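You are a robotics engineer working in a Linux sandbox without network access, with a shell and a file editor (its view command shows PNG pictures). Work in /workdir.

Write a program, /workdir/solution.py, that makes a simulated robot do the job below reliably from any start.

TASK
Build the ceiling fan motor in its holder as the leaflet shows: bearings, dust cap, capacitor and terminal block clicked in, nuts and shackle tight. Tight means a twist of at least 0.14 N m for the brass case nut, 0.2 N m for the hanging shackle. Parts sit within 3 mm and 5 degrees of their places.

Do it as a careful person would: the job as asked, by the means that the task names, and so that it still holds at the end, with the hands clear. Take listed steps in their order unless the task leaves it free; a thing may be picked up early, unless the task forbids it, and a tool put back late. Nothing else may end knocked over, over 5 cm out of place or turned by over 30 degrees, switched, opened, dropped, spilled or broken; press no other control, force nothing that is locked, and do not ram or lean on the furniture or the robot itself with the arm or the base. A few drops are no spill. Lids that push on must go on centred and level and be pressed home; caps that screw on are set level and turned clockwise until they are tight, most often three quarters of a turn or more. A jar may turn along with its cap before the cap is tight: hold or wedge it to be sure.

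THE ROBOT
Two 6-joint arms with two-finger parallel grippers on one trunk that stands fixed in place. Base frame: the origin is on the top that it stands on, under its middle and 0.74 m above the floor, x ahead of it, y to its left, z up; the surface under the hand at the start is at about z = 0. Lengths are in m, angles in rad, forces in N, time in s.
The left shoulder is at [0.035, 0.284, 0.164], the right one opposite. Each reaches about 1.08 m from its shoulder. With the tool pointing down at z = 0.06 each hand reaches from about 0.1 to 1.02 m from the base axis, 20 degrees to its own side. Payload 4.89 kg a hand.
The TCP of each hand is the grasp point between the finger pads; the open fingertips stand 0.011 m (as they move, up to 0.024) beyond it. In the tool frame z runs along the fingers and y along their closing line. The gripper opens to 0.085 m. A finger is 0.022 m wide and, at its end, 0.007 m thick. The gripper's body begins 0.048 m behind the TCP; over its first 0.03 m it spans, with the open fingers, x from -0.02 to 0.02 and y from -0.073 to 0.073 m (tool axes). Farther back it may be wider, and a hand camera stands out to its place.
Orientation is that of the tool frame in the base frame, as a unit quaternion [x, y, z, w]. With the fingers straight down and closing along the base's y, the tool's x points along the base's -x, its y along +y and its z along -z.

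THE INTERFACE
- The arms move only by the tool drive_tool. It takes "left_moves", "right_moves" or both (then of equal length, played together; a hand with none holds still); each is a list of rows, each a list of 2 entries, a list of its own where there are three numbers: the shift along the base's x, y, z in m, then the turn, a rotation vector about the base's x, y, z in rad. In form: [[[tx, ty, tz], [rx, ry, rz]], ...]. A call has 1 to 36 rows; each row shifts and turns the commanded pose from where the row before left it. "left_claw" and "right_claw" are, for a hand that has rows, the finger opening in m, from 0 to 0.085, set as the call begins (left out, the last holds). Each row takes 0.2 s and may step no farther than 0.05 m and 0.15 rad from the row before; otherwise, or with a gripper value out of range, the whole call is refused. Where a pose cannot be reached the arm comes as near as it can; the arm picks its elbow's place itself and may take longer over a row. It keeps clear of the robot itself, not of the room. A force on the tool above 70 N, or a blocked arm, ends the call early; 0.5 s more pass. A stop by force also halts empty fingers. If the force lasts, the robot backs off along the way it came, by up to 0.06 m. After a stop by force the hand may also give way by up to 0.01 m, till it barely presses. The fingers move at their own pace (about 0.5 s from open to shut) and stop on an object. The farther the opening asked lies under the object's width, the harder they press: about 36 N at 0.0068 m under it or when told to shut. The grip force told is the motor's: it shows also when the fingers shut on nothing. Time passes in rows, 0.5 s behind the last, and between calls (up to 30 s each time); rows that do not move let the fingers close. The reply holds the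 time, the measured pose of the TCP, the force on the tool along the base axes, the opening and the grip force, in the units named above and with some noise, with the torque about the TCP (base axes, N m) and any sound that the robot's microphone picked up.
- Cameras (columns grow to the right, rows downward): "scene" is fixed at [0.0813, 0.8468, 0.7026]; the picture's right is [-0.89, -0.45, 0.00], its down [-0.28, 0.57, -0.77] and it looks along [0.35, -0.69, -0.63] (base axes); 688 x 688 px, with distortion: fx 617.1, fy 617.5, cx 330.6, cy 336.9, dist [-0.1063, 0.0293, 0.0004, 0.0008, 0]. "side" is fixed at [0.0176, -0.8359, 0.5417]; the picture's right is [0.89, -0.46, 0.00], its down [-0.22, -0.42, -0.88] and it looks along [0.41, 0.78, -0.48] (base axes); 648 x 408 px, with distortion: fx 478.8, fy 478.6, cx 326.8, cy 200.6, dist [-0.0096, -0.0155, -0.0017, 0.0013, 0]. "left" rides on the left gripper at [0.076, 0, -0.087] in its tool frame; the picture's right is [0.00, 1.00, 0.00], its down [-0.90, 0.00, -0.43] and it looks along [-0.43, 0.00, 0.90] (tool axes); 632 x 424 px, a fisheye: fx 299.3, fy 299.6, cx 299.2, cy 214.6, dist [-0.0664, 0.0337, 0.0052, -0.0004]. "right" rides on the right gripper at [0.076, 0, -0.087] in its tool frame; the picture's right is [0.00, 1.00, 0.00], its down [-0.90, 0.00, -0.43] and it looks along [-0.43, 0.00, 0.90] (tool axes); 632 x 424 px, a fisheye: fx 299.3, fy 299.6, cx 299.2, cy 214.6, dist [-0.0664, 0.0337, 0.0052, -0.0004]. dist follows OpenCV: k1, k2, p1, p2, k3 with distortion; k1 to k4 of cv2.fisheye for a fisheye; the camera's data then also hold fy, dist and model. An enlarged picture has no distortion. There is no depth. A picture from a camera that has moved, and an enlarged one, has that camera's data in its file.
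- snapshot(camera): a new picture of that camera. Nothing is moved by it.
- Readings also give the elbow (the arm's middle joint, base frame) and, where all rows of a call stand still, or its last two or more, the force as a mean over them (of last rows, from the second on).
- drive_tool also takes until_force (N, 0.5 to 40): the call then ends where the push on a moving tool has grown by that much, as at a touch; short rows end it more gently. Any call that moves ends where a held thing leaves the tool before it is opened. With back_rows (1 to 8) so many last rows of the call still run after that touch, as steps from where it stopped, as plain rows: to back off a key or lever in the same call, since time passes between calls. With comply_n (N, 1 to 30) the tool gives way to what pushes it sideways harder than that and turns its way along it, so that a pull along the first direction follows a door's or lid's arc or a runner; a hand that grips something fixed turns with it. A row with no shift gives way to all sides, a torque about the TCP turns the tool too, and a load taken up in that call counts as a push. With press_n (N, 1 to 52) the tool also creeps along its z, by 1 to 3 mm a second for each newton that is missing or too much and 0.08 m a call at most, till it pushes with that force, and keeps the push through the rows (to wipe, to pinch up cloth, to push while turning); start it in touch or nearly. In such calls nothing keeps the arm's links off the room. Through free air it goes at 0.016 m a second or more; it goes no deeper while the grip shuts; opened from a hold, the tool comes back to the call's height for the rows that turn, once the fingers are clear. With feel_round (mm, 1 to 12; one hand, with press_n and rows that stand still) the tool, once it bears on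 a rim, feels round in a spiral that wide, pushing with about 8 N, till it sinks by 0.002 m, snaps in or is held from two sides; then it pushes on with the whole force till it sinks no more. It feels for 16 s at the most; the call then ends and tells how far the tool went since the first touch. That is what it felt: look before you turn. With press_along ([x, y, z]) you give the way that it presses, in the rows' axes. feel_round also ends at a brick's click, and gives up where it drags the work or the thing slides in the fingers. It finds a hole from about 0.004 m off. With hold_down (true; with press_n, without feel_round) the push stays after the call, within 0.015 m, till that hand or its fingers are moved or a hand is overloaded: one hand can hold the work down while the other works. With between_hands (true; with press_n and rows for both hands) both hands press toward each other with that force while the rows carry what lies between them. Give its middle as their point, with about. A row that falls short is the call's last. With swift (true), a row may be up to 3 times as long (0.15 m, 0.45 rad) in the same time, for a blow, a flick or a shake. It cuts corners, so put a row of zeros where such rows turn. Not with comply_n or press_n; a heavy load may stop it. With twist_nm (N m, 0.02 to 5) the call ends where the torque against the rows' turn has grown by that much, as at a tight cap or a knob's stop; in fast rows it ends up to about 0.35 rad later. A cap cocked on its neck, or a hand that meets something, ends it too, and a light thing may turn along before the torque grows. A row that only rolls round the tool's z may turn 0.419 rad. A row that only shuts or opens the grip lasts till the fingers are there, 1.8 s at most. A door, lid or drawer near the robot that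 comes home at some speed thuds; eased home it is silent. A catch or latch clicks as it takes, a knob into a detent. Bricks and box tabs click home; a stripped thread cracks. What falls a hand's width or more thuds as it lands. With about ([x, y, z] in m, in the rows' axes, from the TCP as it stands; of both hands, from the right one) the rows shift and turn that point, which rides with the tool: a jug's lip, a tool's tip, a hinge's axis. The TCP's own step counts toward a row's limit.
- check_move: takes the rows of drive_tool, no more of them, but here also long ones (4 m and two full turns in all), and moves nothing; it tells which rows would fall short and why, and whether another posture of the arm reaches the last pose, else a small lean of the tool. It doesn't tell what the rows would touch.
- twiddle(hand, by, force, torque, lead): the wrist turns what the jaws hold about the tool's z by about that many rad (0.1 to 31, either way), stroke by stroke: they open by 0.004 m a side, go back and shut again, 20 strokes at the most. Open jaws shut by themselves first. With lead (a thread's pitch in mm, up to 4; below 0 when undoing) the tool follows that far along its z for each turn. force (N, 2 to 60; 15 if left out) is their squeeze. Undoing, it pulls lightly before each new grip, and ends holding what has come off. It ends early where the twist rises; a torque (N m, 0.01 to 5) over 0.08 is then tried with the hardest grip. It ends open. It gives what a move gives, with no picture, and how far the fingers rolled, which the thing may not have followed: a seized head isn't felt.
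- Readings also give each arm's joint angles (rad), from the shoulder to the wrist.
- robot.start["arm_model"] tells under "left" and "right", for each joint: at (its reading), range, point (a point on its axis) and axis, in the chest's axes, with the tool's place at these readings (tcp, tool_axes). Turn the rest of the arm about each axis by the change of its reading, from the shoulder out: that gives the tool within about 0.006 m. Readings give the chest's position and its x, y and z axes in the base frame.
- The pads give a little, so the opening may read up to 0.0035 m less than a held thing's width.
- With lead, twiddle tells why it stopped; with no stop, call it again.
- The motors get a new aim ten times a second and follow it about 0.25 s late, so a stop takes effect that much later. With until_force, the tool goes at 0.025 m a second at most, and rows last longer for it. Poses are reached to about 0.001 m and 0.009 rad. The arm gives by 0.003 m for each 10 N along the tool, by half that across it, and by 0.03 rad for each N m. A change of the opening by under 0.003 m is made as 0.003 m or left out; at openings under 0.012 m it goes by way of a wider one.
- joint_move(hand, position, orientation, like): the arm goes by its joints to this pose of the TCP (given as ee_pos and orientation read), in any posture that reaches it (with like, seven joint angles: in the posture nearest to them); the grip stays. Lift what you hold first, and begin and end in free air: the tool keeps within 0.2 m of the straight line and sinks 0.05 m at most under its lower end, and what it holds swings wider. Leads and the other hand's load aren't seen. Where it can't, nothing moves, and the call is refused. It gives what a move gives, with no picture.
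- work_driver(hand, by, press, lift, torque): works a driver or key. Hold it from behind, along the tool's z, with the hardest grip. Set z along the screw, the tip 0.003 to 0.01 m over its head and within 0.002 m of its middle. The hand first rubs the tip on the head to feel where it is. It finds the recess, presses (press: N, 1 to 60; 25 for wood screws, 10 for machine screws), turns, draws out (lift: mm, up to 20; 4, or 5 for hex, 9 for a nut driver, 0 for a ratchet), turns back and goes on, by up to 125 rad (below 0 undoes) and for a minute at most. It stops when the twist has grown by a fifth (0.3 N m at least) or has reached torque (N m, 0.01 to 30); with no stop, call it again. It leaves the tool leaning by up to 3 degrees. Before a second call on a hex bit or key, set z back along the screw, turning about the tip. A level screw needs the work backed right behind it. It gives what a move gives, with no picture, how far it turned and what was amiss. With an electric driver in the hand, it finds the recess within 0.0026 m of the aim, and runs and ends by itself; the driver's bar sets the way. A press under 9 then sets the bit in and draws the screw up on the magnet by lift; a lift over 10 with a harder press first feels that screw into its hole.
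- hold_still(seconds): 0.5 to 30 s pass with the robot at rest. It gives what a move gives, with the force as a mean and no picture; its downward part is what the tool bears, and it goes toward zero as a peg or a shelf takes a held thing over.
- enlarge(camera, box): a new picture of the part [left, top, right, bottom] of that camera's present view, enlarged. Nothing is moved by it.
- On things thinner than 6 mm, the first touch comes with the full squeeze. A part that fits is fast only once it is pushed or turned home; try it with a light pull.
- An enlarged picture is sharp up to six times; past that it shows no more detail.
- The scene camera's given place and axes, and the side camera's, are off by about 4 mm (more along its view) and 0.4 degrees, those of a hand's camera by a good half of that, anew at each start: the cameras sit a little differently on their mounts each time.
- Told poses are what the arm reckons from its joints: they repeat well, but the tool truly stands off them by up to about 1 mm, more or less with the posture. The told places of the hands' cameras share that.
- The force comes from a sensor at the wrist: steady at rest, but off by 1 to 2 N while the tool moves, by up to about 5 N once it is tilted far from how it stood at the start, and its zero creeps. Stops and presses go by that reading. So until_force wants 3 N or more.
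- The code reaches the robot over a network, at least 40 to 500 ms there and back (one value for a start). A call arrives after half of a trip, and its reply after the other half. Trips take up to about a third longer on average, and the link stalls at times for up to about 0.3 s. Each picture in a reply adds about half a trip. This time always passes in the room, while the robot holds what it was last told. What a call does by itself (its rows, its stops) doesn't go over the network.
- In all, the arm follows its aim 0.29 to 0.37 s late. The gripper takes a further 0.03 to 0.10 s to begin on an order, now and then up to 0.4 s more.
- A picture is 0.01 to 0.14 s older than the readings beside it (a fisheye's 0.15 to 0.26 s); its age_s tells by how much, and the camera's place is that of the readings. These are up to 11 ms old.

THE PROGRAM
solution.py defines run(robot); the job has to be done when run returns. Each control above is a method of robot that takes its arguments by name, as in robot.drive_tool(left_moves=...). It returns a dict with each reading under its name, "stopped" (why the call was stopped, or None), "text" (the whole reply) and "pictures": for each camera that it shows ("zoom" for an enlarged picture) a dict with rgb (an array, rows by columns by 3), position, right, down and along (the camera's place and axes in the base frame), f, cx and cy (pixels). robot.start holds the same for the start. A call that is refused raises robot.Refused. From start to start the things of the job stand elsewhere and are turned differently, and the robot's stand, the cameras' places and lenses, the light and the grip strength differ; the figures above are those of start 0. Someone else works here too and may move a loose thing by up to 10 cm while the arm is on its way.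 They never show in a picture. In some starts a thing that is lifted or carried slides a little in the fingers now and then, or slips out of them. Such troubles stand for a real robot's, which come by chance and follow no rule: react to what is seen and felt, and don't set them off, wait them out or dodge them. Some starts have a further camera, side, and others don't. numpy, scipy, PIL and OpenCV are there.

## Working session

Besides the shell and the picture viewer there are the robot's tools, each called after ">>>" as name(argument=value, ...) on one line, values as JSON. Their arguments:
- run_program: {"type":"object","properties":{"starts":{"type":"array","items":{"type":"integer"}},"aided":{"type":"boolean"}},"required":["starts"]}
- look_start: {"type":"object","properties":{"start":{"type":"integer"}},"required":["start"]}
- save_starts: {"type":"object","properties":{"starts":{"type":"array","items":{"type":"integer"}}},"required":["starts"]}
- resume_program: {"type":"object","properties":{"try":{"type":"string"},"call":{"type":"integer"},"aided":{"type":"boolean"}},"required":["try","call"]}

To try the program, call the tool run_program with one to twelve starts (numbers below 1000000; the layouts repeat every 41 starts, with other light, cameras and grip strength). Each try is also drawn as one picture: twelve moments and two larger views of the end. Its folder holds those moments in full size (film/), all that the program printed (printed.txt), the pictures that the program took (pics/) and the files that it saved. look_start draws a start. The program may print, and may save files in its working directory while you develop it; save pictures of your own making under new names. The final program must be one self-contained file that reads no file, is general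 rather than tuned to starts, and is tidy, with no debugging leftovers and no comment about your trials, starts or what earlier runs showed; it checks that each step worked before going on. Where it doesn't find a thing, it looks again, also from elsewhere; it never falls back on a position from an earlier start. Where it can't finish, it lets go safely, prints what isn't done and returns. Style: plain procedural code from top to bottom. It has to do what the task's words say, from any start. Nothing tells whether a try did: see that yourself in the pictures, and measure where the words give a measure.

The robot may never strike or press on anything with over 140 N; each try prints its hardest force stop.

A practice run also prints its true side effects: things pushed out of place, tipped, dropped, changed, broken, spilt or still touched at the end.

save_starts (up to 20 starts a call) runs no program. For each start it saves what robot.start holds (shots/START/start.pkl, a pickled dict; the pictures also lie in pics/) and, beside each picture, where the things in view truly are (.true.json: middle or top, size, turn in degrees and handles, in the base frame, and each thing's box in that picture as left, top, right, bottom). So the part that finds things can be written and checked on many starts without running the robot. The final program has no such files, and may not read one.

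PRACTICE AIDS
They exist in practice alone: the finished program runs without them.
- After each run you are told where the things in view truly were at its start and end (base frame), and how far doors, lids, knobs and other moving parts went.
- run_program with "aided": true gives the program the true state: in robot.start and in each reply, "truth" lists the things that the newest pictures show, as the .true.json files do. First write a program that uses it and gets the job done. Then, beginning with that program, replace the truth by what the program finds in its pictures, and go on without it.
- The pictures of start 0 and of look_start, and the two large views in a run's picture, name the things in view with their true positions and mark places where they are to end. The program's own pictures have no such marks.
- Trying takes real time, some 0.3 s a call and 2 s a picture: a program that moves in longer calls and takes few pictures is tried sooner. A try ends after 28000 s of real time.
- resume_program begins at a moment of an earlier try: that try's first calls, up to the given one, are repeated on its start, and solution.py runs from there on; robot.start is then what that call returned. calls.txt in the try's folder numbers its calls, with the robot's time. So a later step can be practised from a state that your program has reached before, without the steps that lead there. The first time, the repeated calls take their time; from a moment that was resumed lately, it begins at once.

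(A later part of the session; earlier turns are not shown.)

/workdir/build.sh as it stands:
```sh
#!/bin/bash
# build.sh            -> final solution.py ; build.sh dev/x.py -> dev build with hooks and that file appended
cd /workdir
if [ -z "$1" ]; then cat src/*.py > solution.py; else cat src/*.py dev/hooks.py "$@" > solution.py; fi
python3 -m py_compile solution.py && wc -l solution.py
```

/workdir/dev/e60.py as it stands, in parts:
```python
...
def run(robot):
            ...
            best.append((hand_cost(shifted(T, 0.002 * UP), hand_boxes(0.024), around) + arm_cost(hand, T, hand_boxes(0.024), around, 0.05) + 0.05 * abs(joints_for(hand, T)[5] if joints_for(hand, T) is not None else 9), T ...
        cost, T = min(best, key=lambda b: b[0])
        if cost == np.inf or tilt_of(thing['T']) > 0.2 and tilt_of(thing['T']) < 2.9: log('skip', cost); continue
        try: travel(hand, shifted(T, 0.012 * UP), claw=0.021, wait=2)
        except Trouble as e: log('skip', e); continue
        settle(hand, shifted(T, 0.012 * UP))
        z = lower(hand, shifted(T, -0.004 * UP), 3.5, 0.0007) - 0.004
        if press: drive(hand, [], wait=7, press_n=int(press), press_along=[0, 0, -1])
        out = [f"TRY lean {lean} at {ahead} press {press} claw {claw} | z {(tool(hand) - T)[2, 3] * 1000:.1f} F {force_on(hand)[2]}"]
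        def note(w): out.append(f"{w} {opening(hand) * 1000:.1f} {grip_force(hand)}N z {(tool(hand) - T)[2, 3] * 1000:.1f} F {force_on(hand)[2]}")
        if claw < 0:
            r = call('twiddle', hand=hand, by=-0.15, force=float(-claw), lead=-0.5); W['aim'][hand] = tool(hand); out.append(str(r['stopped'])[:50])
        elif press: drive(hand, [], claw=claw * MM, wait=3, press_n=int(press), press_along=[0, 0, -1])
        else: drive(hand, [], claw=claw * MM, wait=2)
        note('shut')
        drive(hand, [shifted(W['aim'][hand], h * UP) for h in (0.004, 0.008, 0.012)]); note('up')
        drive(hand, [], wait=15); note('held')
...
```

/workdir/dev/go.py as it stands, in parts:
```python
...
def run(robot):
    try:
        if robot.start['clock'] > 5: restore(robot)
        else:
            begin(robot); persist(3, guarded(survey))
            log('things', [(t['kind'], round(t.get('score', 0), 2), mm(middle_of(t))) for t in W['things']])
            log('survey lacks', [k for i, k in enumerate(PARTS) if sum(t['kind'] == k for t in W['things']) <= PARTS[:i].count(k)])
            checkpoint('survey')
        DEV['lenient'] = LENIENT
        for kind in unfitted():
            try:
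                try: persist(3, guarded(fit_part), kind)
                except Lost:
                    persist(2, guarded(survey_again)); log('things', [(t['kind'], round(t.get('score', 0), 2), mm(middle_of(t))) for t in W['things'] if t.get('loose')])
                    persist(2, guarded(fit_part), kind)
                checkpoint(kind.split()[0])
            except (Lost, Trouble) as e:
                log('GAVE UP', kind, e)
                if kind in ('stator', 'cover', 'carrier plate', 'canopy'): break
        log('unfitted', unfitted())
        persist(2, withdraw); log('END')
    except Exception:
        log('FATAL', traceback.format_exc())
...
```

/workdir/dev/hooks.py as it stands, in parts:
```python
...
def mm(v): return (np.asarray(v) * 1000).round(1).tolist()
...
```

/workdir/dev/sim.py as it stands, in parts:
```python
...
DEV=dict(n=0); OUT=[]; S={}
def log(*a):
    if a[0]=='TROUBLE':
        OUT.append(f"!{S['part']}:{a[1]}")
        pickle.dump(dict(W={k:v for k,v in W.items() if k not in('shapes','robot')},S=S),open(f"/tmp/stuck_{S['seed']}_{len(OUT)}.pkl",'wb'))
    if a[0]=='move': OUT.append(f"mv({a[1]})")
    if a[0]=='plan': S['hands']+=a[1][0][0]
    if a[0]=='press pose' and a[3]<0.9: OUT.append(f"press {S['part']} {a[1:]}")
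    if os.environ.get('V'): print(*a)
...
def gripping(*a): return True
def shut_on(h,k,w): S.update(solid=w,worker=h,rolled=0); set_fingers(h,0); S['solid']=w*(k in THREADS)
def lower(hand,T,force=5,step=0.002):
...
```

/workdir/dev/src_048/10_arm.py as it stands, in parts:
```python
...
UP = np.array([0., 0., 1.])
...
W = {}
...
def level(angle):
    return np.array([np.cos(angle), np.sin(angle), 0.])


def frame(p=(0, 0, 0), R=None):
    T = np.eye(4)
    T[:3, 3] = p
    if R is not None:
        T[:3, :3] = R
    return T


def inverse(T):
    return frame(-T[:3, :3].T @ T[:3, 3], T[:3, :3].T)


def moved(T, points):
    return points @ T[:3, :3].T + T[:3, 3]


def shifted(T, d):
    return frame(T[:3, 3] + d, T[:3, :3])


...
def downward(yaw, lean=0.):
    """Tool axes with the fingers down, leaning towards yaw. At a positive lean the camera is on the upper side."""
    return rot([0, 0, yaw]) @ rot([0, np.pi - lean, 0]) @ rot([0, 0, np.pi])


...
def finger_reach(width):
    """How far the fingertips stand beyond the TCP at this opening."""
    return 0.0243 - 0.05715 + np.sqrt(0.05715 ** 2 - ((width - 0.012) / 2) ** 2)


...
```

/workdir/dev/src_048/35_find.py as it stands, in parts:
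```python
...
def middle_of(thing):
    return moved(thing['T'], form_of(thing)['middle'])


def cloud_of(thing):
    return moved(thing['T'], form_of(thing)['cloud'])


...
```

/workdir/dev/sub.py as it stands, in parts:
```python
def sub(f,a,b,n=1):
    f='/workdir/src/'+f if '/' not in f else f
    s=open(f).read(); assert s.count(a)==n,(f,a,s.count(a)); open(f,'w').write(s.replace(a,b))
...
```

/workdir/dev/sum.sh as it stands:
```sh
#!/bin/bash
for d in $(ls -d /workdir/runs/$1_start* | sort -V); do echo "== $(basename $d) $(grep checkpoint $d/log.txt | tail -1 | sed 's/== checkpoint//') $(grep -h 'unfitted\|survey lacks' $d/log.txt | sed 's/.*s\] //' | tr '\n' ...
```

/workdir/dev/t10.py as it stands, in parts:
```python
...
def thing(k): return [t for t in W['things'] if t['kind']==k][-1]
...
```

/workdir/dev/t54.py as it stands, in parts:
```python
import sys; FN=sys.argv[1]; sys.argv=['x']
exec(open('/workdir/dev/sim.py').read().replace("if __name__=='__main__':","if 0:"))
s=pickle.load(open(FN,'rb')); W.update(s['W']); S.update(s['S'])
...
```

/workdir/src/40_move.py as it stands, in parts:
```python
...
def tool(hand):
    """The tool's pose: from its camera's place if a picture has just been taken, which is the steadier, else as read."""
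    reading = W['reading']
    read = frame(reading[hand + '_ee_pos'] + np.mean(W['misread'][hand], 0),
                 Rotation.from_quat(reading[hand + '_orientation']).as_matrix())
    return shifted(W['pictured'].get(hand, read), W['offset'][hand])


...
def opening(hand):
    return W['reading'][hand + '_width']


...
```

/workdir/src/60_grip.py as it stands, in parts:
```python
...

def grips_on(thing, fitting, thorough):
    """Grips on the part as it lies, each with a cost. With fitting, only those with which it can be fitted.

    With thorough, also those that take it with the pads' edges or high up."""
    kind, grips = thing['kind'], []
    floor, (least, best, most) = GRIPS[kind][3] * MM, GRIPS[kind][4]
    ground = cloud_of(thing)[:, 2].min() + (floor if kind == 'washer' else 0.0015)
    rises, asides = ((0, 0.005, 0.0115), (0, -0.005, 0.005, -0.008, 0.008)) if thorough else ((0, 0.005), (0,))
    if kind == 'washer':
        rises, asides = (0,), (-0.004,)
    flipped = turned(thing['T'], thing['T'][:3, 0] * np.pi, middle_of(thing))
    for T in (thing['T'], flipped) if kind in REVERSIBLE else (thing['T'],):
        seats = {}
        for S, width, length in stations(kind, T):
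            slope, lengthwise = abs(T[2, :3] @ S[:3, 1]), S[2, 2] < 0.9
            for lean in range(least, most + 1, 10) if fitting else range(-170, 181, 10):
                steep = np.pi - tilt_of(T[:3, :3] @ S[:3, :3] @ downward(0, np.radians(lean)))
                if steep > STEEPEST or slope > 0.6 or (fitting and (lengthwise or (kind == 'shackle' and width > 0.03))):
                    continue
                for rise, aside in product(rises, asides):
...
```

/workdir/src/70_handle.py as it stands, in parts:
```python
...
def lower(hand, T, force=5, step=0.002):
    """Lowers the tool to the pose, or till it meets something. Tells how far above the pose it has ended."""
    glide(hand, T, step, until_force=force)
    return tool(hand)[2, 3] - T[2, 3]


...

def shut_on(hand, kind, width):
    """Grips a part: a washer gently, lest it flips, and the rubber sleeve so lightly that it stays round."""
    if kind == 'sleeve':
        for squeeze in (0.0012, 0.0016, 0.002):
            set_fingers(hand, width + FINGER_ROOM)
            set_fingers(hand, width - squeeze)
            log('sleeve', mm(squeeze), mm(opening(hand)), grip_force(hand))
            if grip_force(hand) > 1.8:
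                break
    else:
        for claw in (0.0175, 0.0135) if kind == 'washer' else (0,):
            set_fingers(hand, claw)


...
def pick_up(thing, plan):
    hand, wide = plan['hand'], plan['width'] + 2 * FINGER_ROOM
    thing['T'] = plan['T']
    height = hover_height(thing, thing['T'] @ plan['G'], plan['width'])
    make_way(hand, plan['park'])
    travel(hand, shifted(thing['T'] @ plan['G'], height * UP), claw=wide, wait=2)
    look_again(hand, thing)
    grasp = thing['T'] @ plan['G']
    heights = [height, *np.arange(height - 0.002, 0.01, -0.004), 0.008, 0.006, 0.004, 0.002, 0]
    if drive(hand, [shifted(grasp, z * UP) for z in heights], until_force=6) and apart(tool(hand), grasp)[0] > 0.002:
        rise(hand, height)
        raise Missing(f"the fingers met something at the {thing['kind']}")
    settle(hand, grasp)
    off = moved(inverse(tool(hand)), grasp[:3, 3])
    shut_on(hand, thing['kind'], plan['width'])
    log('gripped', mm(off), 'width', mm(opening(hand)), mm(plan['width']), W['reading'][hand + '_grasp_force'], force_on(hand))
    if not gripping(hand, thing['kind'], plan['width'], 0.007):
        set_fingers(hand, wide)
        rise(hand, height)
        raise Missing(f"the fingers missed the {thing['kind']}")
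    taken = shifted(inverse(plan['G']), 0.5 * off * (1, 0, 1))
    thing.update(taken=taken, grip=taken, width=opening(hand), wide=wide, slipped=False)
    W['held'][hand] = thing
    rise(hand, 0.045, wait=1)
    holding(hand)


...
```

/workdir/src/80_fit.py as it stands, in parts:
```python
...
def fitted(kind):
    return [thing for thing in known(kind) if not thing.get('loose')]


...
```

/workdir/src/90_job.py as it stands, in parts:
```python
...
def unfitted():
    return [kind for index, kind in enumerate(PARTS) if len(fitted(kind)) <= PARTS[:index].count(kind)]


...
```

```bash
cd /workdir; for s in 0 3 6 12 1 2 4 5 7 8 10 11; do grep -h -E "TRY|skip|FATAL|Trouble" runs/050_start$s/log.txt | sed 's/^\[[0-9]* [0-9]*s\] //; s/TRY lean/L/; s/ press / P/; s/ claw / C/; s/ | p[0-9]* truth/ |/' | cut -c1-170 | sed "s/^/$s: /"; done
```

```text
0: skip inf
0: skip inf
0: skip inf
0: skip inf
0: skip inf
0: skip inf
0: skip inf
0: skip inf
0: skip inf
0: skip inf
3: L 3 at 11 P0 C15.2 | z -0.5 F 0.9 | shut 15.2 0.4N z -0.4 F 1.3 | up 15.2 0.0N z 11.3 F 0.1 | held 15.2 0.0N z 11.4 F 0.1 | [-0.0, 0.1, 1.0]
3: skip inf
3: skip inf
3: skip inf
3: skip inf
3: skip inf
3: skip inf
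3: skip inf
3: skip inf
3: skip inf
6: L 0 at 5 P8 C15.2 | z -0.7 F 8.1 | shut 15.2 1.0N z -0.5 F 8.3 | up 14.8 0.1N z 9.0 F -0.8 | held 14.8 0.0N z 8.9 F -0.6 | [-0.0, 0.4, 1.0]
6: L 3 at 8 P8 C15.2 | z -0.7 F 8.3 | shut 14.8 0.5N z -0.5 F 6.3 | up 14.8 0.0N z 9.2 F -0.4 | held 14.8 0.2N z 9.2 F -0.5 | [-0.2, 0.4, 1.0]
6: L 0 at 3 P0 C-3.0 | z -0.5 F 0.8 | the grip shut on nothing | shut 0.0 28.0N z 1.2 F 0.3 | up 0.0 28.5N z 13.3 F -0.8 | held 0.0 27.8N z 13.4 F -0.6 | [-2.4, -3.8, 1.0]
6: L 0 at 5 P20 C15.2 | z -0.8 F 18.8 | shut 15.2 3.4N z -0.7 F 18.7 | up 14.8 1.4N z 3.9 F -0.3 | held 14.8 1.3N z 3.9 F -0.3 | [-0.3, -1.1, 6.0]
6: L 3 at 5 P0 C15.6 | z -0.6 F 0.4 | shut 15.2 0.1N z -0.4 F 0.4 | up 15.2 0.0N z 11.5 F -0.8 | held 15.2 0.1N z 11.4 F -0.6 | [-0.5, -0.2, 1.0]
6: L 0 at 11 P20 C-8.0 | z -0.9 F 18.5 | the grip shut on nothing | shut 0.0 24.3N z 1.2 F 0.3 | up 0.0 28.2N z 13.6 F -0.7 | held 0.0 28.3N z 13.6 F -0.4 | [-3.4, -2.9, 1.0
6: L 3 at 11 P20 C-8.0 | z -0.6 F 19.4 | None | shut 4.0 0.1N z -0.5 F 1.1 | up 4.0 0.1N z 10.7 F -1.3 | held 4.0 0.1N z 10.6 F -1.0 | [-3.3, -86.2, 1.0]
6: L 0 at 3 P20 C-3.0 | z -0.7 F 21.1 | the force on the tool passed its limit at 70 N (th | shut 0.0 25.2N z 1.1 F 3.5 | up 0.0 26.3N z 11.7 F -0.9 | held 0.0 26.5N z 11.7 
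6: L 0 at 11 P0 C15.2 | z -0.7 F 0.9 | shut 15.2 0.1N z -0.5 F 0.9 | up 15.2 0.1N z 11.4 F -0.3 | held 15.2 0.1N z 11.4 F -0.1 | [-0.1, 0.2, 1.0]
6: L 0 at 3 P8 C14.8 | z -0.7 F 8.3 | shut 14.8 0.5N z -0.5 F 8.6 | up 14.8 1.1N z 9.4 F -0.9 | held 14.8 0.6N z 9.3 F -0.8 | [-0.3, -0.1, 11.0]
12: skip inf
12: skip inf
12: skip inf
12: skip inf
12: skip inf
12: L 3 at 11 P0 C14.8 | z -0.3 F 0.8 | shut 14.4 0.3N z 0.0 F 1.0 | up 14.4 0.0N z 11.6 F -0.6 | held 14.4 0.1N z 11.7 F -0.5 | [-1.1, 0.6, 1.0]
12: skip inf
12: skip inf
12: skip inf
12: skip inf
1: L 30 at 0 P15 C-6 | z -0.4 F 17.8 | the grip shut on nothing | shut 0.0 26.9N z 1.9 F 0.0 | up 0.0 26.6N z 14.2 F -1.0 | held 0.0 26.3N z 14.1 F -0.9 | [-2.6, 4.2, 1.0]
1: L 10 at -1 P15 C-6 | z -0.3 F 13.3 | the grip shut on nothing | shut 0.0 23.0N z 1.4 F 1.0 | up 0.0 26.7N z 9.5 F -1.5 | held 0.0 26.1N z 9.6 F -1.3 | [1.9, -3.2, 1.0]
1: L 20 at 0 P15 C12 | z -0.6 F 17.4 | shut 14.7 17.3N z -0.4 F 13.7 | up 14.7 17.1N z 7.8 F -0.1 | held 14.7 16.9N z 7.9 F -0.1 | [-0.5, 0.2, 9.0]
1: L 20 at 1 P0 C12 | z -0.4 F 0.3 | shut 14.7 19.8N z -0.2 F -0.4 | up 14.7 20.1N z 11.5 F -0.7 | held 14.7 20.1N z 11.5 F -0.7 | [0.9, 0.8, 13.0]
1: L 45 at 0 P0 C0 | z -0.2 F 0.7 | shut 14.7 32.6N z 0.1 F 0.9 | up 14.7 32.5N z 11.7 F -0.5 | held 14.7 32.8N z 11.7 F -0.6 | [0.9, 0.7, 13.0]
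1: L 55 at 1 P15 C12 | z -0.6 F 15.3 | shut 10.5 0.0N z -0.1 F -1.0 | up 10.5 0.0N z 11.6 F -2.0 | held 10.5 0.0N z 11.7 F -1.9 | [-4.0, 7.4, 1.0]
1: L 55 at 0 P0 C10 | z -0.2 F -0.8 | shut 14.7 18.6N z 0.0 F -1.2 | up 8.0 0.2N z 7.4 F -1.7 | held 10.1 0.0N z 7.4 F -1.9 | [-7.2, 14.5, 1.0]
1: L 10 at 0 P0 C12 | z -0.2 F 0.5 | shut 12.0 0.7N z 1.5 F 2.3 | up 11.5 0.1N z 13.4 F -0.1 | held 11.5 0.0N z 13.3 F -0.2 | [0.1, -0.1, 1.0]
1: L 55 at -1 P0 C12 | z 0.2 F -1.4 | shut 14.7 17.7N z 0.3 F -2.1 | up 14.7 17.4N z 12.2 F -1.8 | held 14.7 17.3N z 12.2 F -2.3 | [-0.8, 0.0, 13.0]
1: L 55 at -1 P6 C0 | z -0.1 F 7.8 | shut 14.7 33.0N z -0.2 F 6.9 | up 14.7 33.3N z 10.0 F -2.4 | held 14.7 32.9N z 10.0 F -2.6 | [-0.5, 1.3, 11.0]
2: L 55 at 0 P0 C0 | z -0.3 F 0.5 | shut 15.1 35.0N z -0.2 F 1.1 | up 14.8 34.6N z 11.3 F -1.3 | held 14.8 34.8N z 11.2 F -0.9 | [0.7, 0.2, 12.0]
2: L 30 at 1 P0 C0 | z -0.4 F 0.4 | shut 0.0 24.9N z 1.0 F 5.1 | up 0.0 27.9N z 10.1 F -0.6 | held 0.0 28.6N z 10.0 F -0.7 | [1.6, 1.6, 1.0]
2: L 20 at 0 P15 C10 | z -0.5 F 14.3 | shut 14.5 19.8N z -0.4 F 16.6 | up 10.4 0.1N z 2.2 F -0.4 | held 10.4 0.1N z 2.3 F -0.2 | [2.6, 3.6, 1.0]
2: L 55 at -1 P15 C0 | z -0.5 F 16.4 | shut 14.8 33.9N z -0.4 F 15.9 | up 14.8 33.4N z 8.2 F -0.6 | held 14.8 33.3N z 8.2 F -0.6 | [0.1, 0.5, 10.0]
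2: L 30 at 0 P0 C10 | z -0.6 F -0.4 | shut 8.8 4.9N z 1.2 F 6.1 | up 10.4 0.0N z 10.8 F -0.3 | held 10.4 0.0N z 10.7 F -0.4 | [-2.0, -2.4, 1.0]
2: L 20 at 0 P0 C0 | z -0.5 F 0.2 | shut 14.8 34.8N z -0.4 F 0.9 | up 14.8 34.5N z 11.2 F -0.1 | held 0.0 27.7N z 11.2 F -0.2 | [-1.1, 3.4, 1.0]
2: L 45 at 0 P6 C10 | z -0.5 F 7.4 | shut 10.0 0.0N z -0.4 F 7.3 | up 10.0 0.0N z 10.0 F -1.0 | held 10.0 0.1N z 10.0 F -1.0 | [-7.2, 11.3, 1.0]
2: L 55 at 0 P0 C10 | z -0.2 F 0.1 | shut 10.4 0.1N z -0.1 F 0.5 | up 10.4 0.1N z 11.3 F -1.2 | held 10.4 0.1N z 11.2 F -0.6 | [-9.6, 5.6, 1.0]
2: L 55 at 1 P15 C10 | z -0.3 F 15.5 | shut 10.0 0.1N z -0.3 F 0.3 | up 10.4 0.0N z 11.1 F -1.4 | held 10.4 0.1N z 11.1 F -1.1 | [-2.5, 6.7, 1.0]
2: L 20 at 0 P0 C0 | z -0.3 F 0.8 | shut 0.0 24.7N z 1.2 F 5.2 | up 0.0 28.4N z 11.6 F -0.6 | held 0.0 28.2N z 11.5 F -0.5 | [-2.1, -6.4, 1.0]
4: L 45 at 1 P15 C12 | z -0.7 F 15.6 | shut 12.5 0.1N z -0.5 F 15.1 | up 12.5 0.1N z 6.8 F -0.1 | held 12.5 0.2N z 7.1 F 0.2 | [0.4, 5.8, 1.0]
4: L 55 at 1 P15 C0 | z -0.7 F 13.4 | shut 0.0 22.8N z -0.7 F 16.1 | up 0.0 23.3N z 7.0 F 0.3 | held 0.0 23.2N z 7.3 F 0.3 | [-1.6, 8.1, 1.0]
4: L 30 at 0 P0 C0 | z -0.8 F 2.2 | shut 0.0 22.4N z 0.6 F 6.5 | up 0.0 21.7N z 11.3 F 1.1 | held 0.0 22.6N z 11.3 F 0.9 | [-2.3, 0.2, 1.0]
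4: L 45 at 1 P6 C0 | z -0.7 F 8.4 | shut 0.0 23.4N z -1.0 F 9.0 | up 0.0 23.5N z 8.0 F 0.5 | held 0.0 23.6N z 8.0 F 0.1 | [8.0, 36.7, 1.0]
4: L 45 at 1 P0 C12 | z -0.6 F 2.5 | shut 12.0 0.1N z -0.4 F 1.0 | up 12.0 0.1N z 11.4 F 1.0 | held 12.0 0.0N z 11.4 F 0.9 | [0.7, 8.6, 1.0]
4: skip inf
4: L 55 at 0 P0 C10 | z -0.5 F 3.2 | shut 10.4 0.2N z -0.4 F 2.6 | up 10.4 0.1N z 11.6 F 0.5 | held 10.4 0.0N z 11.6 F 0.2 | None
4: L 55 at 1 P15 C0 | z -0.8 F 16.8 | shut 0.0 22.6N z -0.7 F 13.5 | up 0.0 23.3N z 7.3 F -0.2 | held 0.0 23.6N z 7.4 F 0.1 | [0.8, 13.8, 1.0]
4: skip inf
4: skip inf
5: L 45 at 1 P0 C-6 | z -0.2 F 1.2 | the grip shut on nothing | shut 0.0 23.8N z 1.4 F 1.1 | up 0.0 24.5N z 13.1 F 0.4 | held 0.0 23.9N z 13.1 F 0.4 | [8.6, 3.4, 1.0]
5: L 30 at 0 P6 C0 | z -0.5 F 7.8 | shut 14.9 29.9N z -0.3 F 7.0 | up 14.9 29.5N z 10.3 F -0.1 | held 14.9 29.8N z 10.2 F -0.2 | [-1.8, -0.4, 11.0]
5: L 55 at -1 P0 C0 | z -0.2 F 2.0 | shut 14.9 29.7N z -0.1 F 1.7 | up 14.9 29.9N z 11.9 F 0.2 | held 14.9 29.6N z 11.9 F 0.4 | [-0.2, -1.1, 13.0]
5: L 30 at 0 P0 C0 | z -0.3 F 0.2 | shut 0.0 20.1N z 1.3 F 5.1 | up 0.0 24.2N z 11.2 F -0.5 | held 0.0 23.9N z 11.4 F -0.3 | [3.0, 2.7, 1.0]
5: L 10 at -1 P0 C-6 | z -0.2 F 0.5 | None | shut 12.8 0.0N z 2.0 F 1.4 | up 12.8 0.0N z 13.5 F 0.5 | held 12.8 0.0N z 13.5 F 0.3 | [-4.0, -3.9, 1.0]
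5: L 10 at 0 P15 C0 | z -0.3 F 17.5 | shut 14.4 29.9N z -0.2 F 17.0 | up 14.4 30.0N z 7.4 F 0.4 | held 14.4 29.5N z 7.3 F 0.2 | [-1.3, 0.1, 9.0]
5: L 20 at 0 P0 C-6 | z -0.5 F 1.3 | None | shut 22.0 0.1N z 0.4 F 3.5 | up 22.0 0.0N z 11.8 F -0.2 | held 22.0 0.1N z 11.7 F 0.0 | [0.0, 1.0, 1.0]
5: L 10 at 1 P15 C-6 | z -0.5 F 17.1 | the grip shut on nothing | shut 0.0 24.3N z 1.6 F 0.3 | up 0.0 24.7N z 13.7 F 0.1 | held 0.0 24.0N z 13.6 F -0.1 | [-1.9, -1.7, 1.0]
5: L 10 at 0 P6 C12 | z -0.5 F 7.6 | shut 14.4 16.9N z -0.0 F 6.5 | up 14.4 16.8N z 10.9 F -0.1 | held 14.4 16.9N z 10.8 F 0.2 | [-0.7, -1.0, 12.0]
5: L 45 at 0 P6 C0 | z -0.3 F 8.0 | shut 0.0 20.1N z 1.3 F 6.6 | up 0.0 23.8N z 11.0 F 0.0 | held 0.0 24.2N z 11.0 F 0.1 | [0.3, 3.4, 1.0]
7: L 55 at 0 P6 C-6 | z -0.4 F 5.8 | the jaws are shut, and hold nothing | shut 0.0 25.0N z -0.4 F -1.9 | up 0.0 25.1N z 11.8 F -1.9 | held 0.0 25.8N z 11.7 F -1.9 | [-1.5, 
7: L 30 at 1 P15 C0 | z -0.7 F 16.8 | shut 0.0 21.0N z 0.5 F 14.7 | up 0.0 23.9N z 6.8 F -2.0 | held 0.0 23.5N z 6.6 F -1.8 | [1.1, 3.6, 1.0]
7: L 10 at 0 P0 C-6 | z -0.8 F 0.0 | the force on the tool passed its limit at 70 N (th | shut 0.0 20.9N z 1.0 F 2.0 | up 0.0 23.5N z 11.2 F -0.8 | held 0.0 22.8N z 11.7 F -
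7: L 55 at -1 P0 C-6 | z -0.3 F -1.0 | the jaws are shut, and hold nothing | shut 0.0 25.1N z -0.4 F -1.5 | up 0.0 25.2N z 11.4 F -2.1 | held 0.0 24.8N z 11.4 F -1.8 | [-1.1
7: L 10 at 1 P0 C12 | z -0.6 F 0.9 | shut 12.0 0.1N z 1.0 F 1.3 | up 12.0 0.1N z 12.5 F -0.3 | held 12.0 0.1N z 12.5 F -0.3 | [0.1, -0.9, 1.0]
7: L 55 at 0 P0 C0 | z -0.3 F -0.8 | shut 0.0 22.8N z -0.4 F -1.4 | up 0.0 22.4N z 11.0 F -2.2 | held 0.0 23.1N z 10.9 F -1.8 | [0.7, 25.3, 1.0]
7: L 45 at 0 P15 C12 | z -0.6 F 12.6 | shut 14.7 17.2N z -0.4 F 14.6 | up 14.7 17.0N z 6.8 F -1.6 | held 14.7 16.9N z 6.8 F -1.9 | [-0.3, -0.8, 8.0]
7: L 30 at 0 P6 C12 | z -0.8 F 5.5 | shut 14.7 18.4N z -0.5 F 7.9 | up 14.7 18.9N z 8.5 F -1.8 | held 14.7 18.3N z 8.4 F -1.6 | [-1.0, -0.9, 10.0]
7: L 30 at 1 P15 C10 | z -1.0 F 17.4 | shut 14.7 18.4N z -0.6 F 16.4 | up 7.6 0.1N z 5.6 F -1.5 | held 9.2 0.0N z 5.7 F -1.5 | [-1.2, 0.9, 1.0]
7: L 45 at 0 P0 C-6 | z -0.6 F -0.5 | the grip shut on nothing | shut 0.0 24.8N z 1.0 F -0.7 | up 0.0 25.4N z 12.9 F -2.1 | held 0.0 25.0N z 13.0 F -1.8 | [-3.0, -0.7, 1.0]
8: L 45 at 0 P0 C-6 | z -0.3 F 1.7 | None | shut 22.1 0.0N z 1.0 F 6.0 | up 22.4 0.1N z 11.4 F 0.9 | held 22.4 0.0N z 11.3 F 0.7 | [0.1, 2.3, 1.0]
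8: L 10 at 0 P6 C10 | z -0.5 F 4.3 | shut 9.6 0.3N z -0.3 F 4.6 | up 9.6 0.2N z 10.1 F 0.6 | held 9.6 0.1N z 10.1 F -0.1 | [72.6, 55.1, 1.0]
8: skip inf
8: L 30 at 0 P0 C0 | z -0.4 F 0.5 | shut 14.5 41.3N z -0.1 F 0.9 | up 14.5 41.7N z 11.4 F -1.0 | held 14.5 41.5N z 11.2 F -0.9 | [0.4, 0.4, 13.0]
8: L 10 at -1 P6 C12 | z -0.6 F 4.3 | shut 14.5 17.6N z -0.4 F 7.8 | up 14.5 18.1N z 9.9 F 0.3 | held 14.5 17.0N z 9.9 F 0.1 | [-0.7, 1.5, 11.0]
8: skip inf
8: L 10 at -1 P0 C0 | z -0.4 F 0.9 | shut 13.9 41.6N z -0.1 F 1.7 | up 13.9 41.5N z 11.4 F 0.3 | held 13.9 41.2N z 11.4 F 0.6 | [-0.8, 0.8, 13.0]
8: skip inf
8: L 10 at 0 P0 C12 | z -0.6 F 1.3 | shut 14.5 18.7N z -0.3 F 0.3 | up 14.5 18.4N z 11.5 F 0.0 | held 14.5 18.3N z 11.5 F -0.1 | [-0.7, 0.9, 13.0]
8: L 30 at 0 P0 C10 | z -0.6 F 0.8 | shut 14.9 17.3N z -0.4 F 0.1 | up 14.9 17.5N z 11.7 F -0.8 | held 14.9 17.7N z 11.6 F -0.9 | [-1.3, 1.1, 13.0]
10: L 45 at 1 P0 C0 | z -0.2 F -2.6 | shut 0.0 30.2N z 1.5 F 2.6 | up 0.0 29.5N z 11.5 F -2.5 | held 0.0 28.9N z 11.9 F -2.9 | [0.1, 2.4, 1.0]
10: L 45 at 1 P6 C0 | z -0.3 F 4.6 | shut 1.2 0.5N z -0.3 F 6.9 | up 0.0 32.3N z 8.5 F -3.4 | held 0.0 32.3N z 8.5 F -3.3 | [1.9, 10.5, 1.0]
10: L 55 at 0 P0 C0 | z -0.0 F -2.2 | shut 0.0 32.0N z -0.0 F -3.5 | up 0.0 31.7N z 11.8 F -4.1 | held 0.0 32.0N z 11.7 F -4.1 | [-3.3, 31.3, 1.0]
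10: L 30 at 0 P0 C-6 | z -0.2 F -0.6 | the grip shut on nothing | shut 0.0 32.4N z 1.6 F -1.0 | up 0.0 31.9N z 13.5 F -2.7 | held 0.0 32.0N z 13.4 F -2.7 | [6.9, 3.2, 1.0]
10: L 10 at 0 P6 C-6 | z -0.5 F 5.6 | the grip shut on nothing | shut 0.0 31.5N z 1.8 F -0.4 | up 0.0 31.7N z 13.7 F -0.4 | held 0.0 32.1N z 13.6 F -0.6 | [-0.1, 3.9, 1.0]
10: L 20 at 1 P0 C0 | z -0.3 F 0.2 | shut 0.0 30.1N z 1.4 F 3.7 | up 0.0 29.1N z 10.4 F -1.4 | held 0.0 29.0N z 10.4 F -1.4 | [0.4, 0.9, 1.0]
10: L 45 at 0 P15 C10 | z -0.3 F 15.6 | shut 14.7 19.0N z -0.1 F 17.3 | up 8.7 0.0N z 5.8 F -3.3 | held 8.7 0.1N z 5.9 F -3.3 | [-0.7, 20.5, 1.0]
10: L 55 at 1 P0 C-6 | z -0.2 F -2.6 | the grip shut on nothing | shut 0.0 31.7N z 0.1 F -3.0 | up 0.0 32.2N z 11.9 F -3.8 | held 0.0 32.3N z 11.9 F -3.7 | [-16.3, 81.1, 1.0]
10: skip inf
10: skip inf
11: L 10 at -1 P15 C12 | z -0.5 F 14.5 | shut 9.5 5.6N z 1.1 F 17.1 | up 12.0 0.0N z 6.9 F 0.3 | held 12.0 0.0N z 7.0 F 0.3 | [-0.2, -0.1, 1.0]
11: L 30 at 0 P6 C0 | z -0.4 F 8.3 | shut 0.0 26.4N z 1.1 F 6.2 | up 0.0 29.0N z 11.4 F 0.3 | held 0.0 28.8N z 11.4 F 0.5 | [-1.7, -3.8, 1.0]
11: L 30 at -1 P0 C-6 | z -0.3 F 1.3 | None | shut 22.1 0.1N z 0.5 F 5.0 | up 22.1 0.0N z 11.2 F 0.6 | held 22.1 0.0N z 11.2 F 0.5 | [0.3, 1.4, 1.0]
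11: L 30 at -1 P6 C0 | z -0.3 F 5.2 | shut 0.0 11.9N z 1.2 F 5.4 | up 0.0 0.1N z 9.6 F 0.1 | held 0.0 0.1N z 9.6 F -0.1 | [-0.7, -0.2, 1.0]
11: L 45 at 1 P15 C10 | z -0.5 F 15.4 | shut 14.8 17.5N z -0.1 F 15.9 | up 14.8 17.6N z 7.9 F 0.0 | held 14.8 16.9N z 7.9 F -0.2 | [-0.7, -0.5, 9.0]
11: L 55 at 0 P0 C12 | z -0.2 F 1.4 | shut 14.8 19.5N z -0.1 F 0.9 | up 14.8 18.9N z 11.6 F 0.0 | held 14.8 19.2N z 11.5 F -0.1 | [-0.3, -0.4, 13.0]
11: L 30 at 0 P15 C0 | z -0.4 F 15.3 | shut 14.8 35.8N z -0.1 F 15.2 | up 14.8 35.9N z 8.1 F 0.6 | held 14.8 35.7N z 8.1 F 0.3 | [-1.1, -0.4, 9.0]
11: L 55 at -1 P0 C10 | z -0.1 F 0.7 | shut 14.8 20.0N z -0.0 F 0.7 | up 14.8 19.9N z 11.5 F 0.3 | held 14.8 19.8N z 11.4 F 0.3 | [-0.2, -0.7, 13.0]
11: L 20 at 0 P0 C12 | z -0.4 F 1.1 | shut 14.3 20.8N z -0.2 F 1.0 | up 14.3 20.2N z 11.4 F 0.0 | held 14.3 21.2N z 11.4 F -0.3 | [0.3, -0.2, 12.0]
11: L 55 at 1 P15 C12 | z -0.5 F 16.2 | shut 14.8 20.9N z -0.5 F 16.2 | up 14.8 20.6N z 7.6 F 0.3 | held 14.8 20.4N z 7.6 F 0.3 | [-0.6, -0.0, 9.0]
```

```bash
cd /workdir
python3 - <<'E'
exec(open('dev/sub.py').read())
f='src/60_grip.py'
sub(f,"""def grips_on(thing, fitting, thorough):""",'''def corner_grips(washer):
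    """Grips on a washer that lies flat on something: the pads' lower corners come down on that and pinch it at its widest."""
    T, grips = frame(middle_of(washer) - 0.001 * UP), []
    for yaw, lean in product(np.radians(range(0, 360, 15)), DEV.get('leans', (55, 30))):
        R = downward(yaw, np.radians(lean))
        G = frame(DEV.get('ahead', 0.0015) * level(yaw) + 0.0015 * UP - R @ (-0.011, 0, finger_reach(0.016)), R)
        grips.append(dict(cost=6 - lean / 20, T=T, G=G, width=0.016, lean=lean, corner=True))
    return grips


def grips_on(thing, fitting, thorough):''')
sub(f,"""    ground = cloud_of(thing)[:, 2].min() + (floor if kind == 'washer' else 0.0015)
""","""    ground = max(0.001, cloud_of(thing)[:, 2].min() + (floor if kind == 'washer' else 0.0015))
""")
sub(f,"""        rises, asides = (0,), (-0.004,)
""","""        rises, asides = (0,), (-0.004,)
        grips += corner_grips(thing) if fitting and abs(thing['T'][2, 2]) > 0.97 else []
""")
f='src/70_handle.py'
sub(f,'''def shut_on(hand, kind, width):
    """Grips a part: a washer gently, lest it flips, and the rubber sleeve so lightly that it stays round."""
''','''def shut_on(hand, kind, plan):
    """Grips a part: a washer gently, lest it flips, and the rubber sleeve so lightly that it stays round."""
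    width = plan['width']
''')
sub(f,"""    else:
        for claw in (0.0175, 0.0135) if kind == 'washer' else (0,):
""","""    else:
        for claw in (0.012,) if 'corner' in plan else (0.0175, 0.0135) if kind == 'washer' else (0,):
""")
sub(f,"""    off = moved(inverse(tool(hand)), grasp[:3, 3])
    shut_on(hand, thing['kind'], plan['width'])
""","""    if 'corner' in plan:
        down = lower(hand, shifted(grasp, -0.005 * UP), 3.5, 0.0007) - 0.005
        grasp, plan['G'] = shifted(grasp, down * UP), shifted(plan['G'], -0.0015 * UP)
        log('corner', plan['lean'], DEV.get('ahead'), 'down', mm(down))
    off = moved(inverse(tool(hand)), grasp[:3, 3])
    shut_on(hand, thing['kind'], plan)
""")
s=open('dev/sim.py').read().replace("def shut_on(h,k,w): S.update(","def shut_on(h,k,w): w=w['width']; S.update(")
open('dev/sim.py','w').write(s)
E
cat src/35_find.py
```

```text
# ---------------------------------------------------------------- finding the things on the bench

UPRIGHT, ON_SIDE, ON_FLANK, ON_HEAD = (0, 0, 0), (0, np.pi / 2, 0), (np.pi / 2, 0, 0), (np.pi, 0, 0)

# Of each kind: the paint that gives it away, that paint's spread and height in mm, and the ways it can lie.
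# A way comes with the turn in degrees after which it looks the same, and a handicap if it shows little detail.
KINDS = {'case': ('iron', 45, 35, [(UPRIGHT, 0, 0)]),
         'cover': ('copper', 45, 15, [(UPRIGHT, 0, 0)]),
         'canopy': ('copper', 20, 45, [(UPRIGHT, 0, 0)]),
         'stator': ('coil', 25, 33, [(UPRIGHT, 0, 0)]),
         'rotor ring': ('yellow', 50, 20, [(UPRIGHT, 0, 0)]),
         'carrier plate': ('navy', 20, 5, [(UPRIGHT, 360, 0)]),
         'tray': (None, 40, 20, [(UPRIGHT, 360, 0)]),
         'stand': (None, 45, 18, [(UPRIGHT, 0, 0.4)]),
         'blue bearing': ('blue', 12, 11, [(UPRIGHT, 0, 0)]),
         'red bearing': ('red', 11, 10, [(UPRIGHT, 0, 0)]),
         'dust cap': ('steel', 15, 12, [(UPRIGHT, 0, 0), (ON_HEAD, 0, 0.1)]),
         'washer': ('steel', 5, 12, [(UPRIGHT, 0, 0)]),
         'capacitor': ('white', 10, 18, [(ON_SIDE, 360, 0), (UPRIGHT, 0, 0), (ON_HEAD, 0, 0.15)]),
         'shackle': ('grey', 12, 18, [(ON_SIDE, 360, 0), (UPRIGHT, 180, 0), (ON_FLANK, 360, 0.05)]),
         'terminal block': ('white', 8, 14, [(UPRIGHT, 180, 0), (ON_SIDE, 360, 0.2), (ON_FLANK, 360, 0.25),
                                             (ON_HEAD, 180, 0.25)]),
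         'sleeve': ('black', 7, 15, [(UPRIGHT, 0, 0), (ON_SIDE, 180, 0)]),
         'nut': ('brass', 7, 14, [(ON_SIDE, 360, 0), (UPRIGHT, 0, 0.08), (ON_HEAD, 0, 0.05)]),
         'spacer': ('brass', 7, 12, [(UPRIGHT, 0, 0), (ON_SIDE, 180, 0)])}

ON_STAND = 0.0043
FLAT_TOPPED = ('tray', 'holder', 'stand', 'dust cap', 'red bearing', 'blue bearing')

# The work place as it stands round the holder: the bench from its edge to the tape, the leaflet and the wall.
BENCH_SIDES = (-0.53, 0.44)
LEAFLET_FOOT, LEAFLET_TOP, LEAFLET_HALF = 0.165, (0.329, 0.265), 0.215
WALL = 0.36


def form_of(thing):
    return W['shapes'][thing['kind']]


def middle_of(thing):
    return moved(thing['T'], form_of(thing)['middle'])


def cloud_of(thing):
    return moved(thing['T'], form_of(thing)['cloud'])


def resting(kind, R, spot):
    """The pose in which a part with these axes has its middle over the spot and its lowest point at its height."""
    form = W['shapes'][kind]
    middle = R @ form['middle']
    return frame(np.asarray(spot) - [middle[0], middle[1], (form['cloud'] @ R[2]).min() * (R[2, 2] < 0.99)], R)


def rest_axes(way, period, step=15):
    return [rot([0, 0, np.radians(yaw)]) @ rot(way) for yaw in range(0, period or 1, step)]


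def supports(spot, things):
    """The heights at which something at about this spot could rest: on the bench or on one of the things."""
    tops = np.vstack([cloud_of(thing) for thing in things if thing['kind'] in FLAT_TOPPED] + [np.ones((1, 3))])
    tops = tops[norm(tops[:, :2] - spot[:2]) < 0.02]
    heights = set()
    for offset in ((0, 0), (0.009, 0), (-0.009, 0), (0, 0.009), (0, -0.009)):
        heights.add(round(tops[norm(tops[:, :2] - spot[:2] - offset) < 0.004, 2].max(initial=0.), 3))
    return sorted(heights)


def furniture():
    """Corner points of the robot's feet and trunk and, once the holder is known, of the leaflet."""
    ring = np.array([level(a) for a in np.arange(12) * np.pi / 6])
    solids = [np.vstack([ring * r + (x, y, 0), ring * r + (x, y, 0.2)])
              for x, y, r in ((0.06, -0.42, 0.078), (0.06, 0.42, 0.078), (0.01, 0, 0.06))]
    if 'case' in W:
        solids.append(W['case']['T'][:3, 3] + [(x, y, z) for x, z in ((LEAFLET_FOOT, 0), LEAFLET_TOP, (WALL, 0))
                                               for y in (-LEAFLET_HALF, LEAFLET_HALF)])
    return solids


def cover_up(mask, pic, points, shrink):
    """Clears from the mask what the points' hull hides."""
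    ahead = (points - pic['eye']) @ pic['axes'][2] > 0.02
    if ahead.sum() > 2:
        cv2.fillConvexPoly(mask, cv2.convexHull((project(pic, points[ahead]) / shrink).astype(np.int32)), 0)


def open_view(pic, things, small):
    """At a quarter of the picture's size: where it shows something other than furniture, the hand or a large thing."""
    mask = np.ones((len(pic['rgb']) // 4,) * 2, np.uint8)
    if small:
        wide = int(0.035 * pic['f'] / pic['eye'][2] / 4) * 2 + 1
        foreign = (layer(pic, 4, 'wood')[64:-64, 64:-64, 0] < 0.5).astype(np.uint8)
        mask -= cv2.morphologyEx(foreign, cv2.MORPH_OPEN, cv2.getStructuringElement(cv2.MORPH_ELLIPSE, (wide, wide)))
    for solid in furniture() + [faces.reshape(-1, 3) for faces in pic['screens']]:
        cover_up(mask, pic, solid, 4)
    for thing in things:
        if form_of(thing)['size'] > 0.04 and thing['kind'] not in ('tray', 'holder'):
            solid = np.ones_like(mask)
            for face in (project(pic, moved(thing['T'], form_of(thing)['faces'])) / 4).astype(np.int32):
                cv2.fillConvexPoly(solid, face, 0)
            mask *= cv2.erode(solid, np.ones((3, 3)))
    return mask


def within_reach(kind, spot):
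    if kind == 'case':
        return 0.2 < spot[0] < 0.55 and abs(spot[1]) < 0.25
    x, y, _ = spot - W['case']['T'][:3, 3]
    return spot[0] > 0.03 and x < (LEAFLET_FOOT if abs(y) < LEAFLET_HALF - 0.01 else WALL) and BENCH_SIDES[0] < y < BENCH_SIDES[1] + 0.015


def likely_spots(kind, pics, masks):
    """Places where the kind's paint gathers, the most likely first."""
    paint, spread, height, _ = KINDS[kind]
    peaks = []
    for pic, mask in zip(pics, masks):
        sigma = spread * MM * pic['f'] / pic['eye'][2] / 4
        share = cv2.resize(layer(pic, 2, paint)[64:-64, 64:-64, 0], mask.shape, interpolation=cv2.INTER_AREA) * mask
        cue = cv2.GaussianBlur(share, (0, 0), sigma, borderType=cv2.BORDER_CONSTANT)
        if spread < 10:
            cue -= 1.5 * cv2.GaussianBlur(share, (0, 0), 3 * sigma)
        for v, u in np.argwhere((cue == maximum_filter(cue, int(2 * sigma) + 3)) & (cue > 0.03)):
            peaks.append((cue[v, u], on_level(pic, np.array([u, v]) * 4 + 1.5, height * MM)))
    spots = []
    for _, spot in sorted(peaks, key=lambda peak: -peak[0]):
        if within_reach(kind, spot) and all(norm(spot - other) > max(0.012, spread * MM) for other in spots):
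            spots.append(spot)
    return spots


def best_view(pics, masks, spot, radius):
    """The picture that shows the spot and its surroundings most fully and directly."""
    points = spot + radius * np.array([(0, 0, 0), (1, 0, 0), (-1, 0, 0), (0, 1, 0), (0, -1, 0)])
    costs = []
    for pic, mask in zip(pics, masks):
        u, v = (project(pic, points[in_view(pic, points)]) / 4).astype(int).T
        costs.append(norm((pic['eye'] - spot)[:2]) - 0.03 * mask[v, u].sum() - 0.2 * len(u))
    return pics[int(np.argmin(costs))]


def overlap(a, b):
    """The share of the smaller thing's outline, seen from above, that it shares with the other at the same height."""
    small, large = sorted((a, b), key=lambda thing: form_of(thing)['size'])
    points, cloud = cloud_of(small), cloud_of(large)
    if norm(middle_of(a) - middle_of(b)) > form_of(a)['size'] + form_of(b)['size'] + 0.01:
        return 0.
    if a['kind'] == b['kind'] and norm((middle_of(a) - middle_of(b))[:2]) < 0.015:
        return 1.
    hull = cv2.convexHull((cloud[:, :2] / MM).astype(np.float32))
    inside = np.array([cv2.pointPolygonTest(hull, tuple(p / MM), True) > -2 for p in thinned(points[:, :2], 60)])
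    return inside.mean() * (points[:, 2].min() < min(cloud[:, 2].max(), form_of(large)['height']) - 0.004)


def spots_to_try(kind, pics, masks, things):
    if kind == 'stand':
        return [spot for x in np.arange(0.15, 0.7, 0.13) for y in np.arange(-0.55, 0.5, 0.13)
                for spot in [np.array([x, y, 0.018])] if within_reach(kind, spot)]
    if kind == 'tray':
        return [middle_of(thing) for thing in things if thing['kind'] == 'washer'][:2]
    spots = likely_spots(kind, pics, masks)
    if kind == 'washer':
        spots[:0] = [moved(thing['T'], np.array([RAIL, y, 22]) * MM) for thing in things if thing['kind'] == 'tray'
                     for y in (-WASHER_PITCH, 0, WASHER_PITCH)]
    spots.sort(key=lambda spot: spot[1] > (W['case']['T'][1, 3] + BENCH_SIDES[1] if 'case' in W else 1) - 0.012 or any(
        norm((spot - middle_of(thing))[:2]) < 0.6 * form_of(thing)['size'] < 0.02 for thing in things))
    return spots[:14 if W['shapes'][kind]['size'] < 0.04 else 4]


def guesses(kind, pics, things):
    """Poses that things of this kind may have in pictures taken from above, each with its score."""
    form, (_, spread, height, ways) = W['shapes'][kind], KINDS[kind]
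    small = form['size'] < 0.04
    masks = [open_view(pic, things, small) for pic in pics]
    found = []
    for spot in spots_to_try(kind, pics, masks, things):
        pic = best_view(pics, masks, spot, 0.8 * form['size'])
        if not in_view(pic, spot):
            continue
        tries = []
        for z in supports(spot, things)[-(kind == 'washer'):] if small else [0.] + [ON_STAND] * (kind == 'stator'):
            under = on_level(pic, project(pic, spot), z + height * MM) * [1, 1, 0] + z * UP
            for way, period, handicap in ways:
                poses = [resting(kind, R, under) for R in rest_axes(way, period, 15 if small else 6)]
                best = search(form, poses, [pic], (3 + 1.5 * spread) * MM, max(0.9, spread / 25) * MM)
                tries += [(score - handicap, T, handicap) for score, T in best[:2 if small else 4]]
        for _, T, handicap in sorted(tries, key=lambda item: -item[0])[:5]:
            T = fit(form, T, [pic], (2, 2, 0.3, 0.5, 0.5, 6), reaches=(1.2, 0.8, 0.6) if small else (4, 3, 2, 1.2, 0.8))
            found.append(dict(kind=kind, T=T, score=match(form, T, [pic], 0.6 * MM) - handicap))
    return found


def find(wanted, pics, things):
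    """The matches for the wanted kinds that are best in sum and have room beside each other and the given things."""
    found = [guess for kind in set(wanted) for guess in guesses(kind, pics, things) if guess['score'] > 0.25]
    choices = []
    for size_bonus in (0, 20, 50) if len(set(wanted)) > 1 else (0,):
        left, chosen = list(wanted), []
        for thing in sorted(found, key=lambda thing: -thing['score'] - size_bonus * form_of(thing)['size']):
            others = [other for other in chosen + things if 'tray' not in (thing['kind'], other['kind']) and other['kind'] != 'holder']
            if thing['kind'] in left and all(overlap(thing, other) < 0.5 for other in others):
                left.remove(thing['kind'])
                chosen.append(thing)
        choices.append(chosen)
    return max(choices, key=lambda chosen: sum(thing['score'] - 0.2 for thing in chosen))
```

```bash
cd /workdir && cat > dev/drop.py <<'E'
_drive = drive
def drive(hand, poses, claw=None, wait=0, **options):
    thing = W['held'].get(hand)
    if thing and thing['kind'] in DEV.get('drop', {}) and len(poses) > 5 and not options and not thing['slipped']:
        key = (thing['kind'], len(fitted(thing['kind'])))
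        if key not in DEV.setdefault('dropped', set()) and key[1] in DEV['drop'][thing['kind']]:
            DEV['dropped'].add(key); k = DEV['rng'].integers(1, len(poses))
            _drive(hand, poses[:k]); before = opening(hand)
            _drive(hand, poses[k:k + 1], claw=before + 0.004); _drive(hand, [], claw=0.0135 if key[0] == 'washer' else 0, wait=3)
            log('DROPPED', key, 'at', k, 'of', len(poses), mm(tool(hand)[:3, 3]), 'case', mm(W['case']['T'][:2, 3]))
            thing['slipped'] = True
            return 'a held thing left the tool'
    return _drive(hand, poses, claw, wait, **options)
_corner_grips = corner_grips
def corner_grips(washer):
    DEV['ahead'] = DEV['rng'].choice([0.001, 0.0015, 0.002, 0.0026]); return _corner_grips(washer)
E
cat > dev/e61.py <<'E'
_run = run
def run(robot):
    global PARTS_TO
    s = int(os.getcwd().split('_start')[-1]); DEV.update(rng=np.random.default_rng(s), drop={'washer': (0, 1, 2)}, upto='nut')
    _run(robot)
E
python3 - <<'E'
s=open('/workdir/dev/go.py').read()
s=s.replace("""        for kind in unfitted():
""","""        for kind in unfitted():
            if kind == DEV.get('upto'): break
""")
open('/workdir/dev/go.py','w').write(s)
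E
N=200 python3 dev/sim.py 2; ./build.sh dev/go.py dev/drop.py dev/e61.py
```

```text
2 [368.5, -19.2] 26s/4 rlrrlrrrllrrrlrlrrr mv:nut,sha 
2619 solution.py
```

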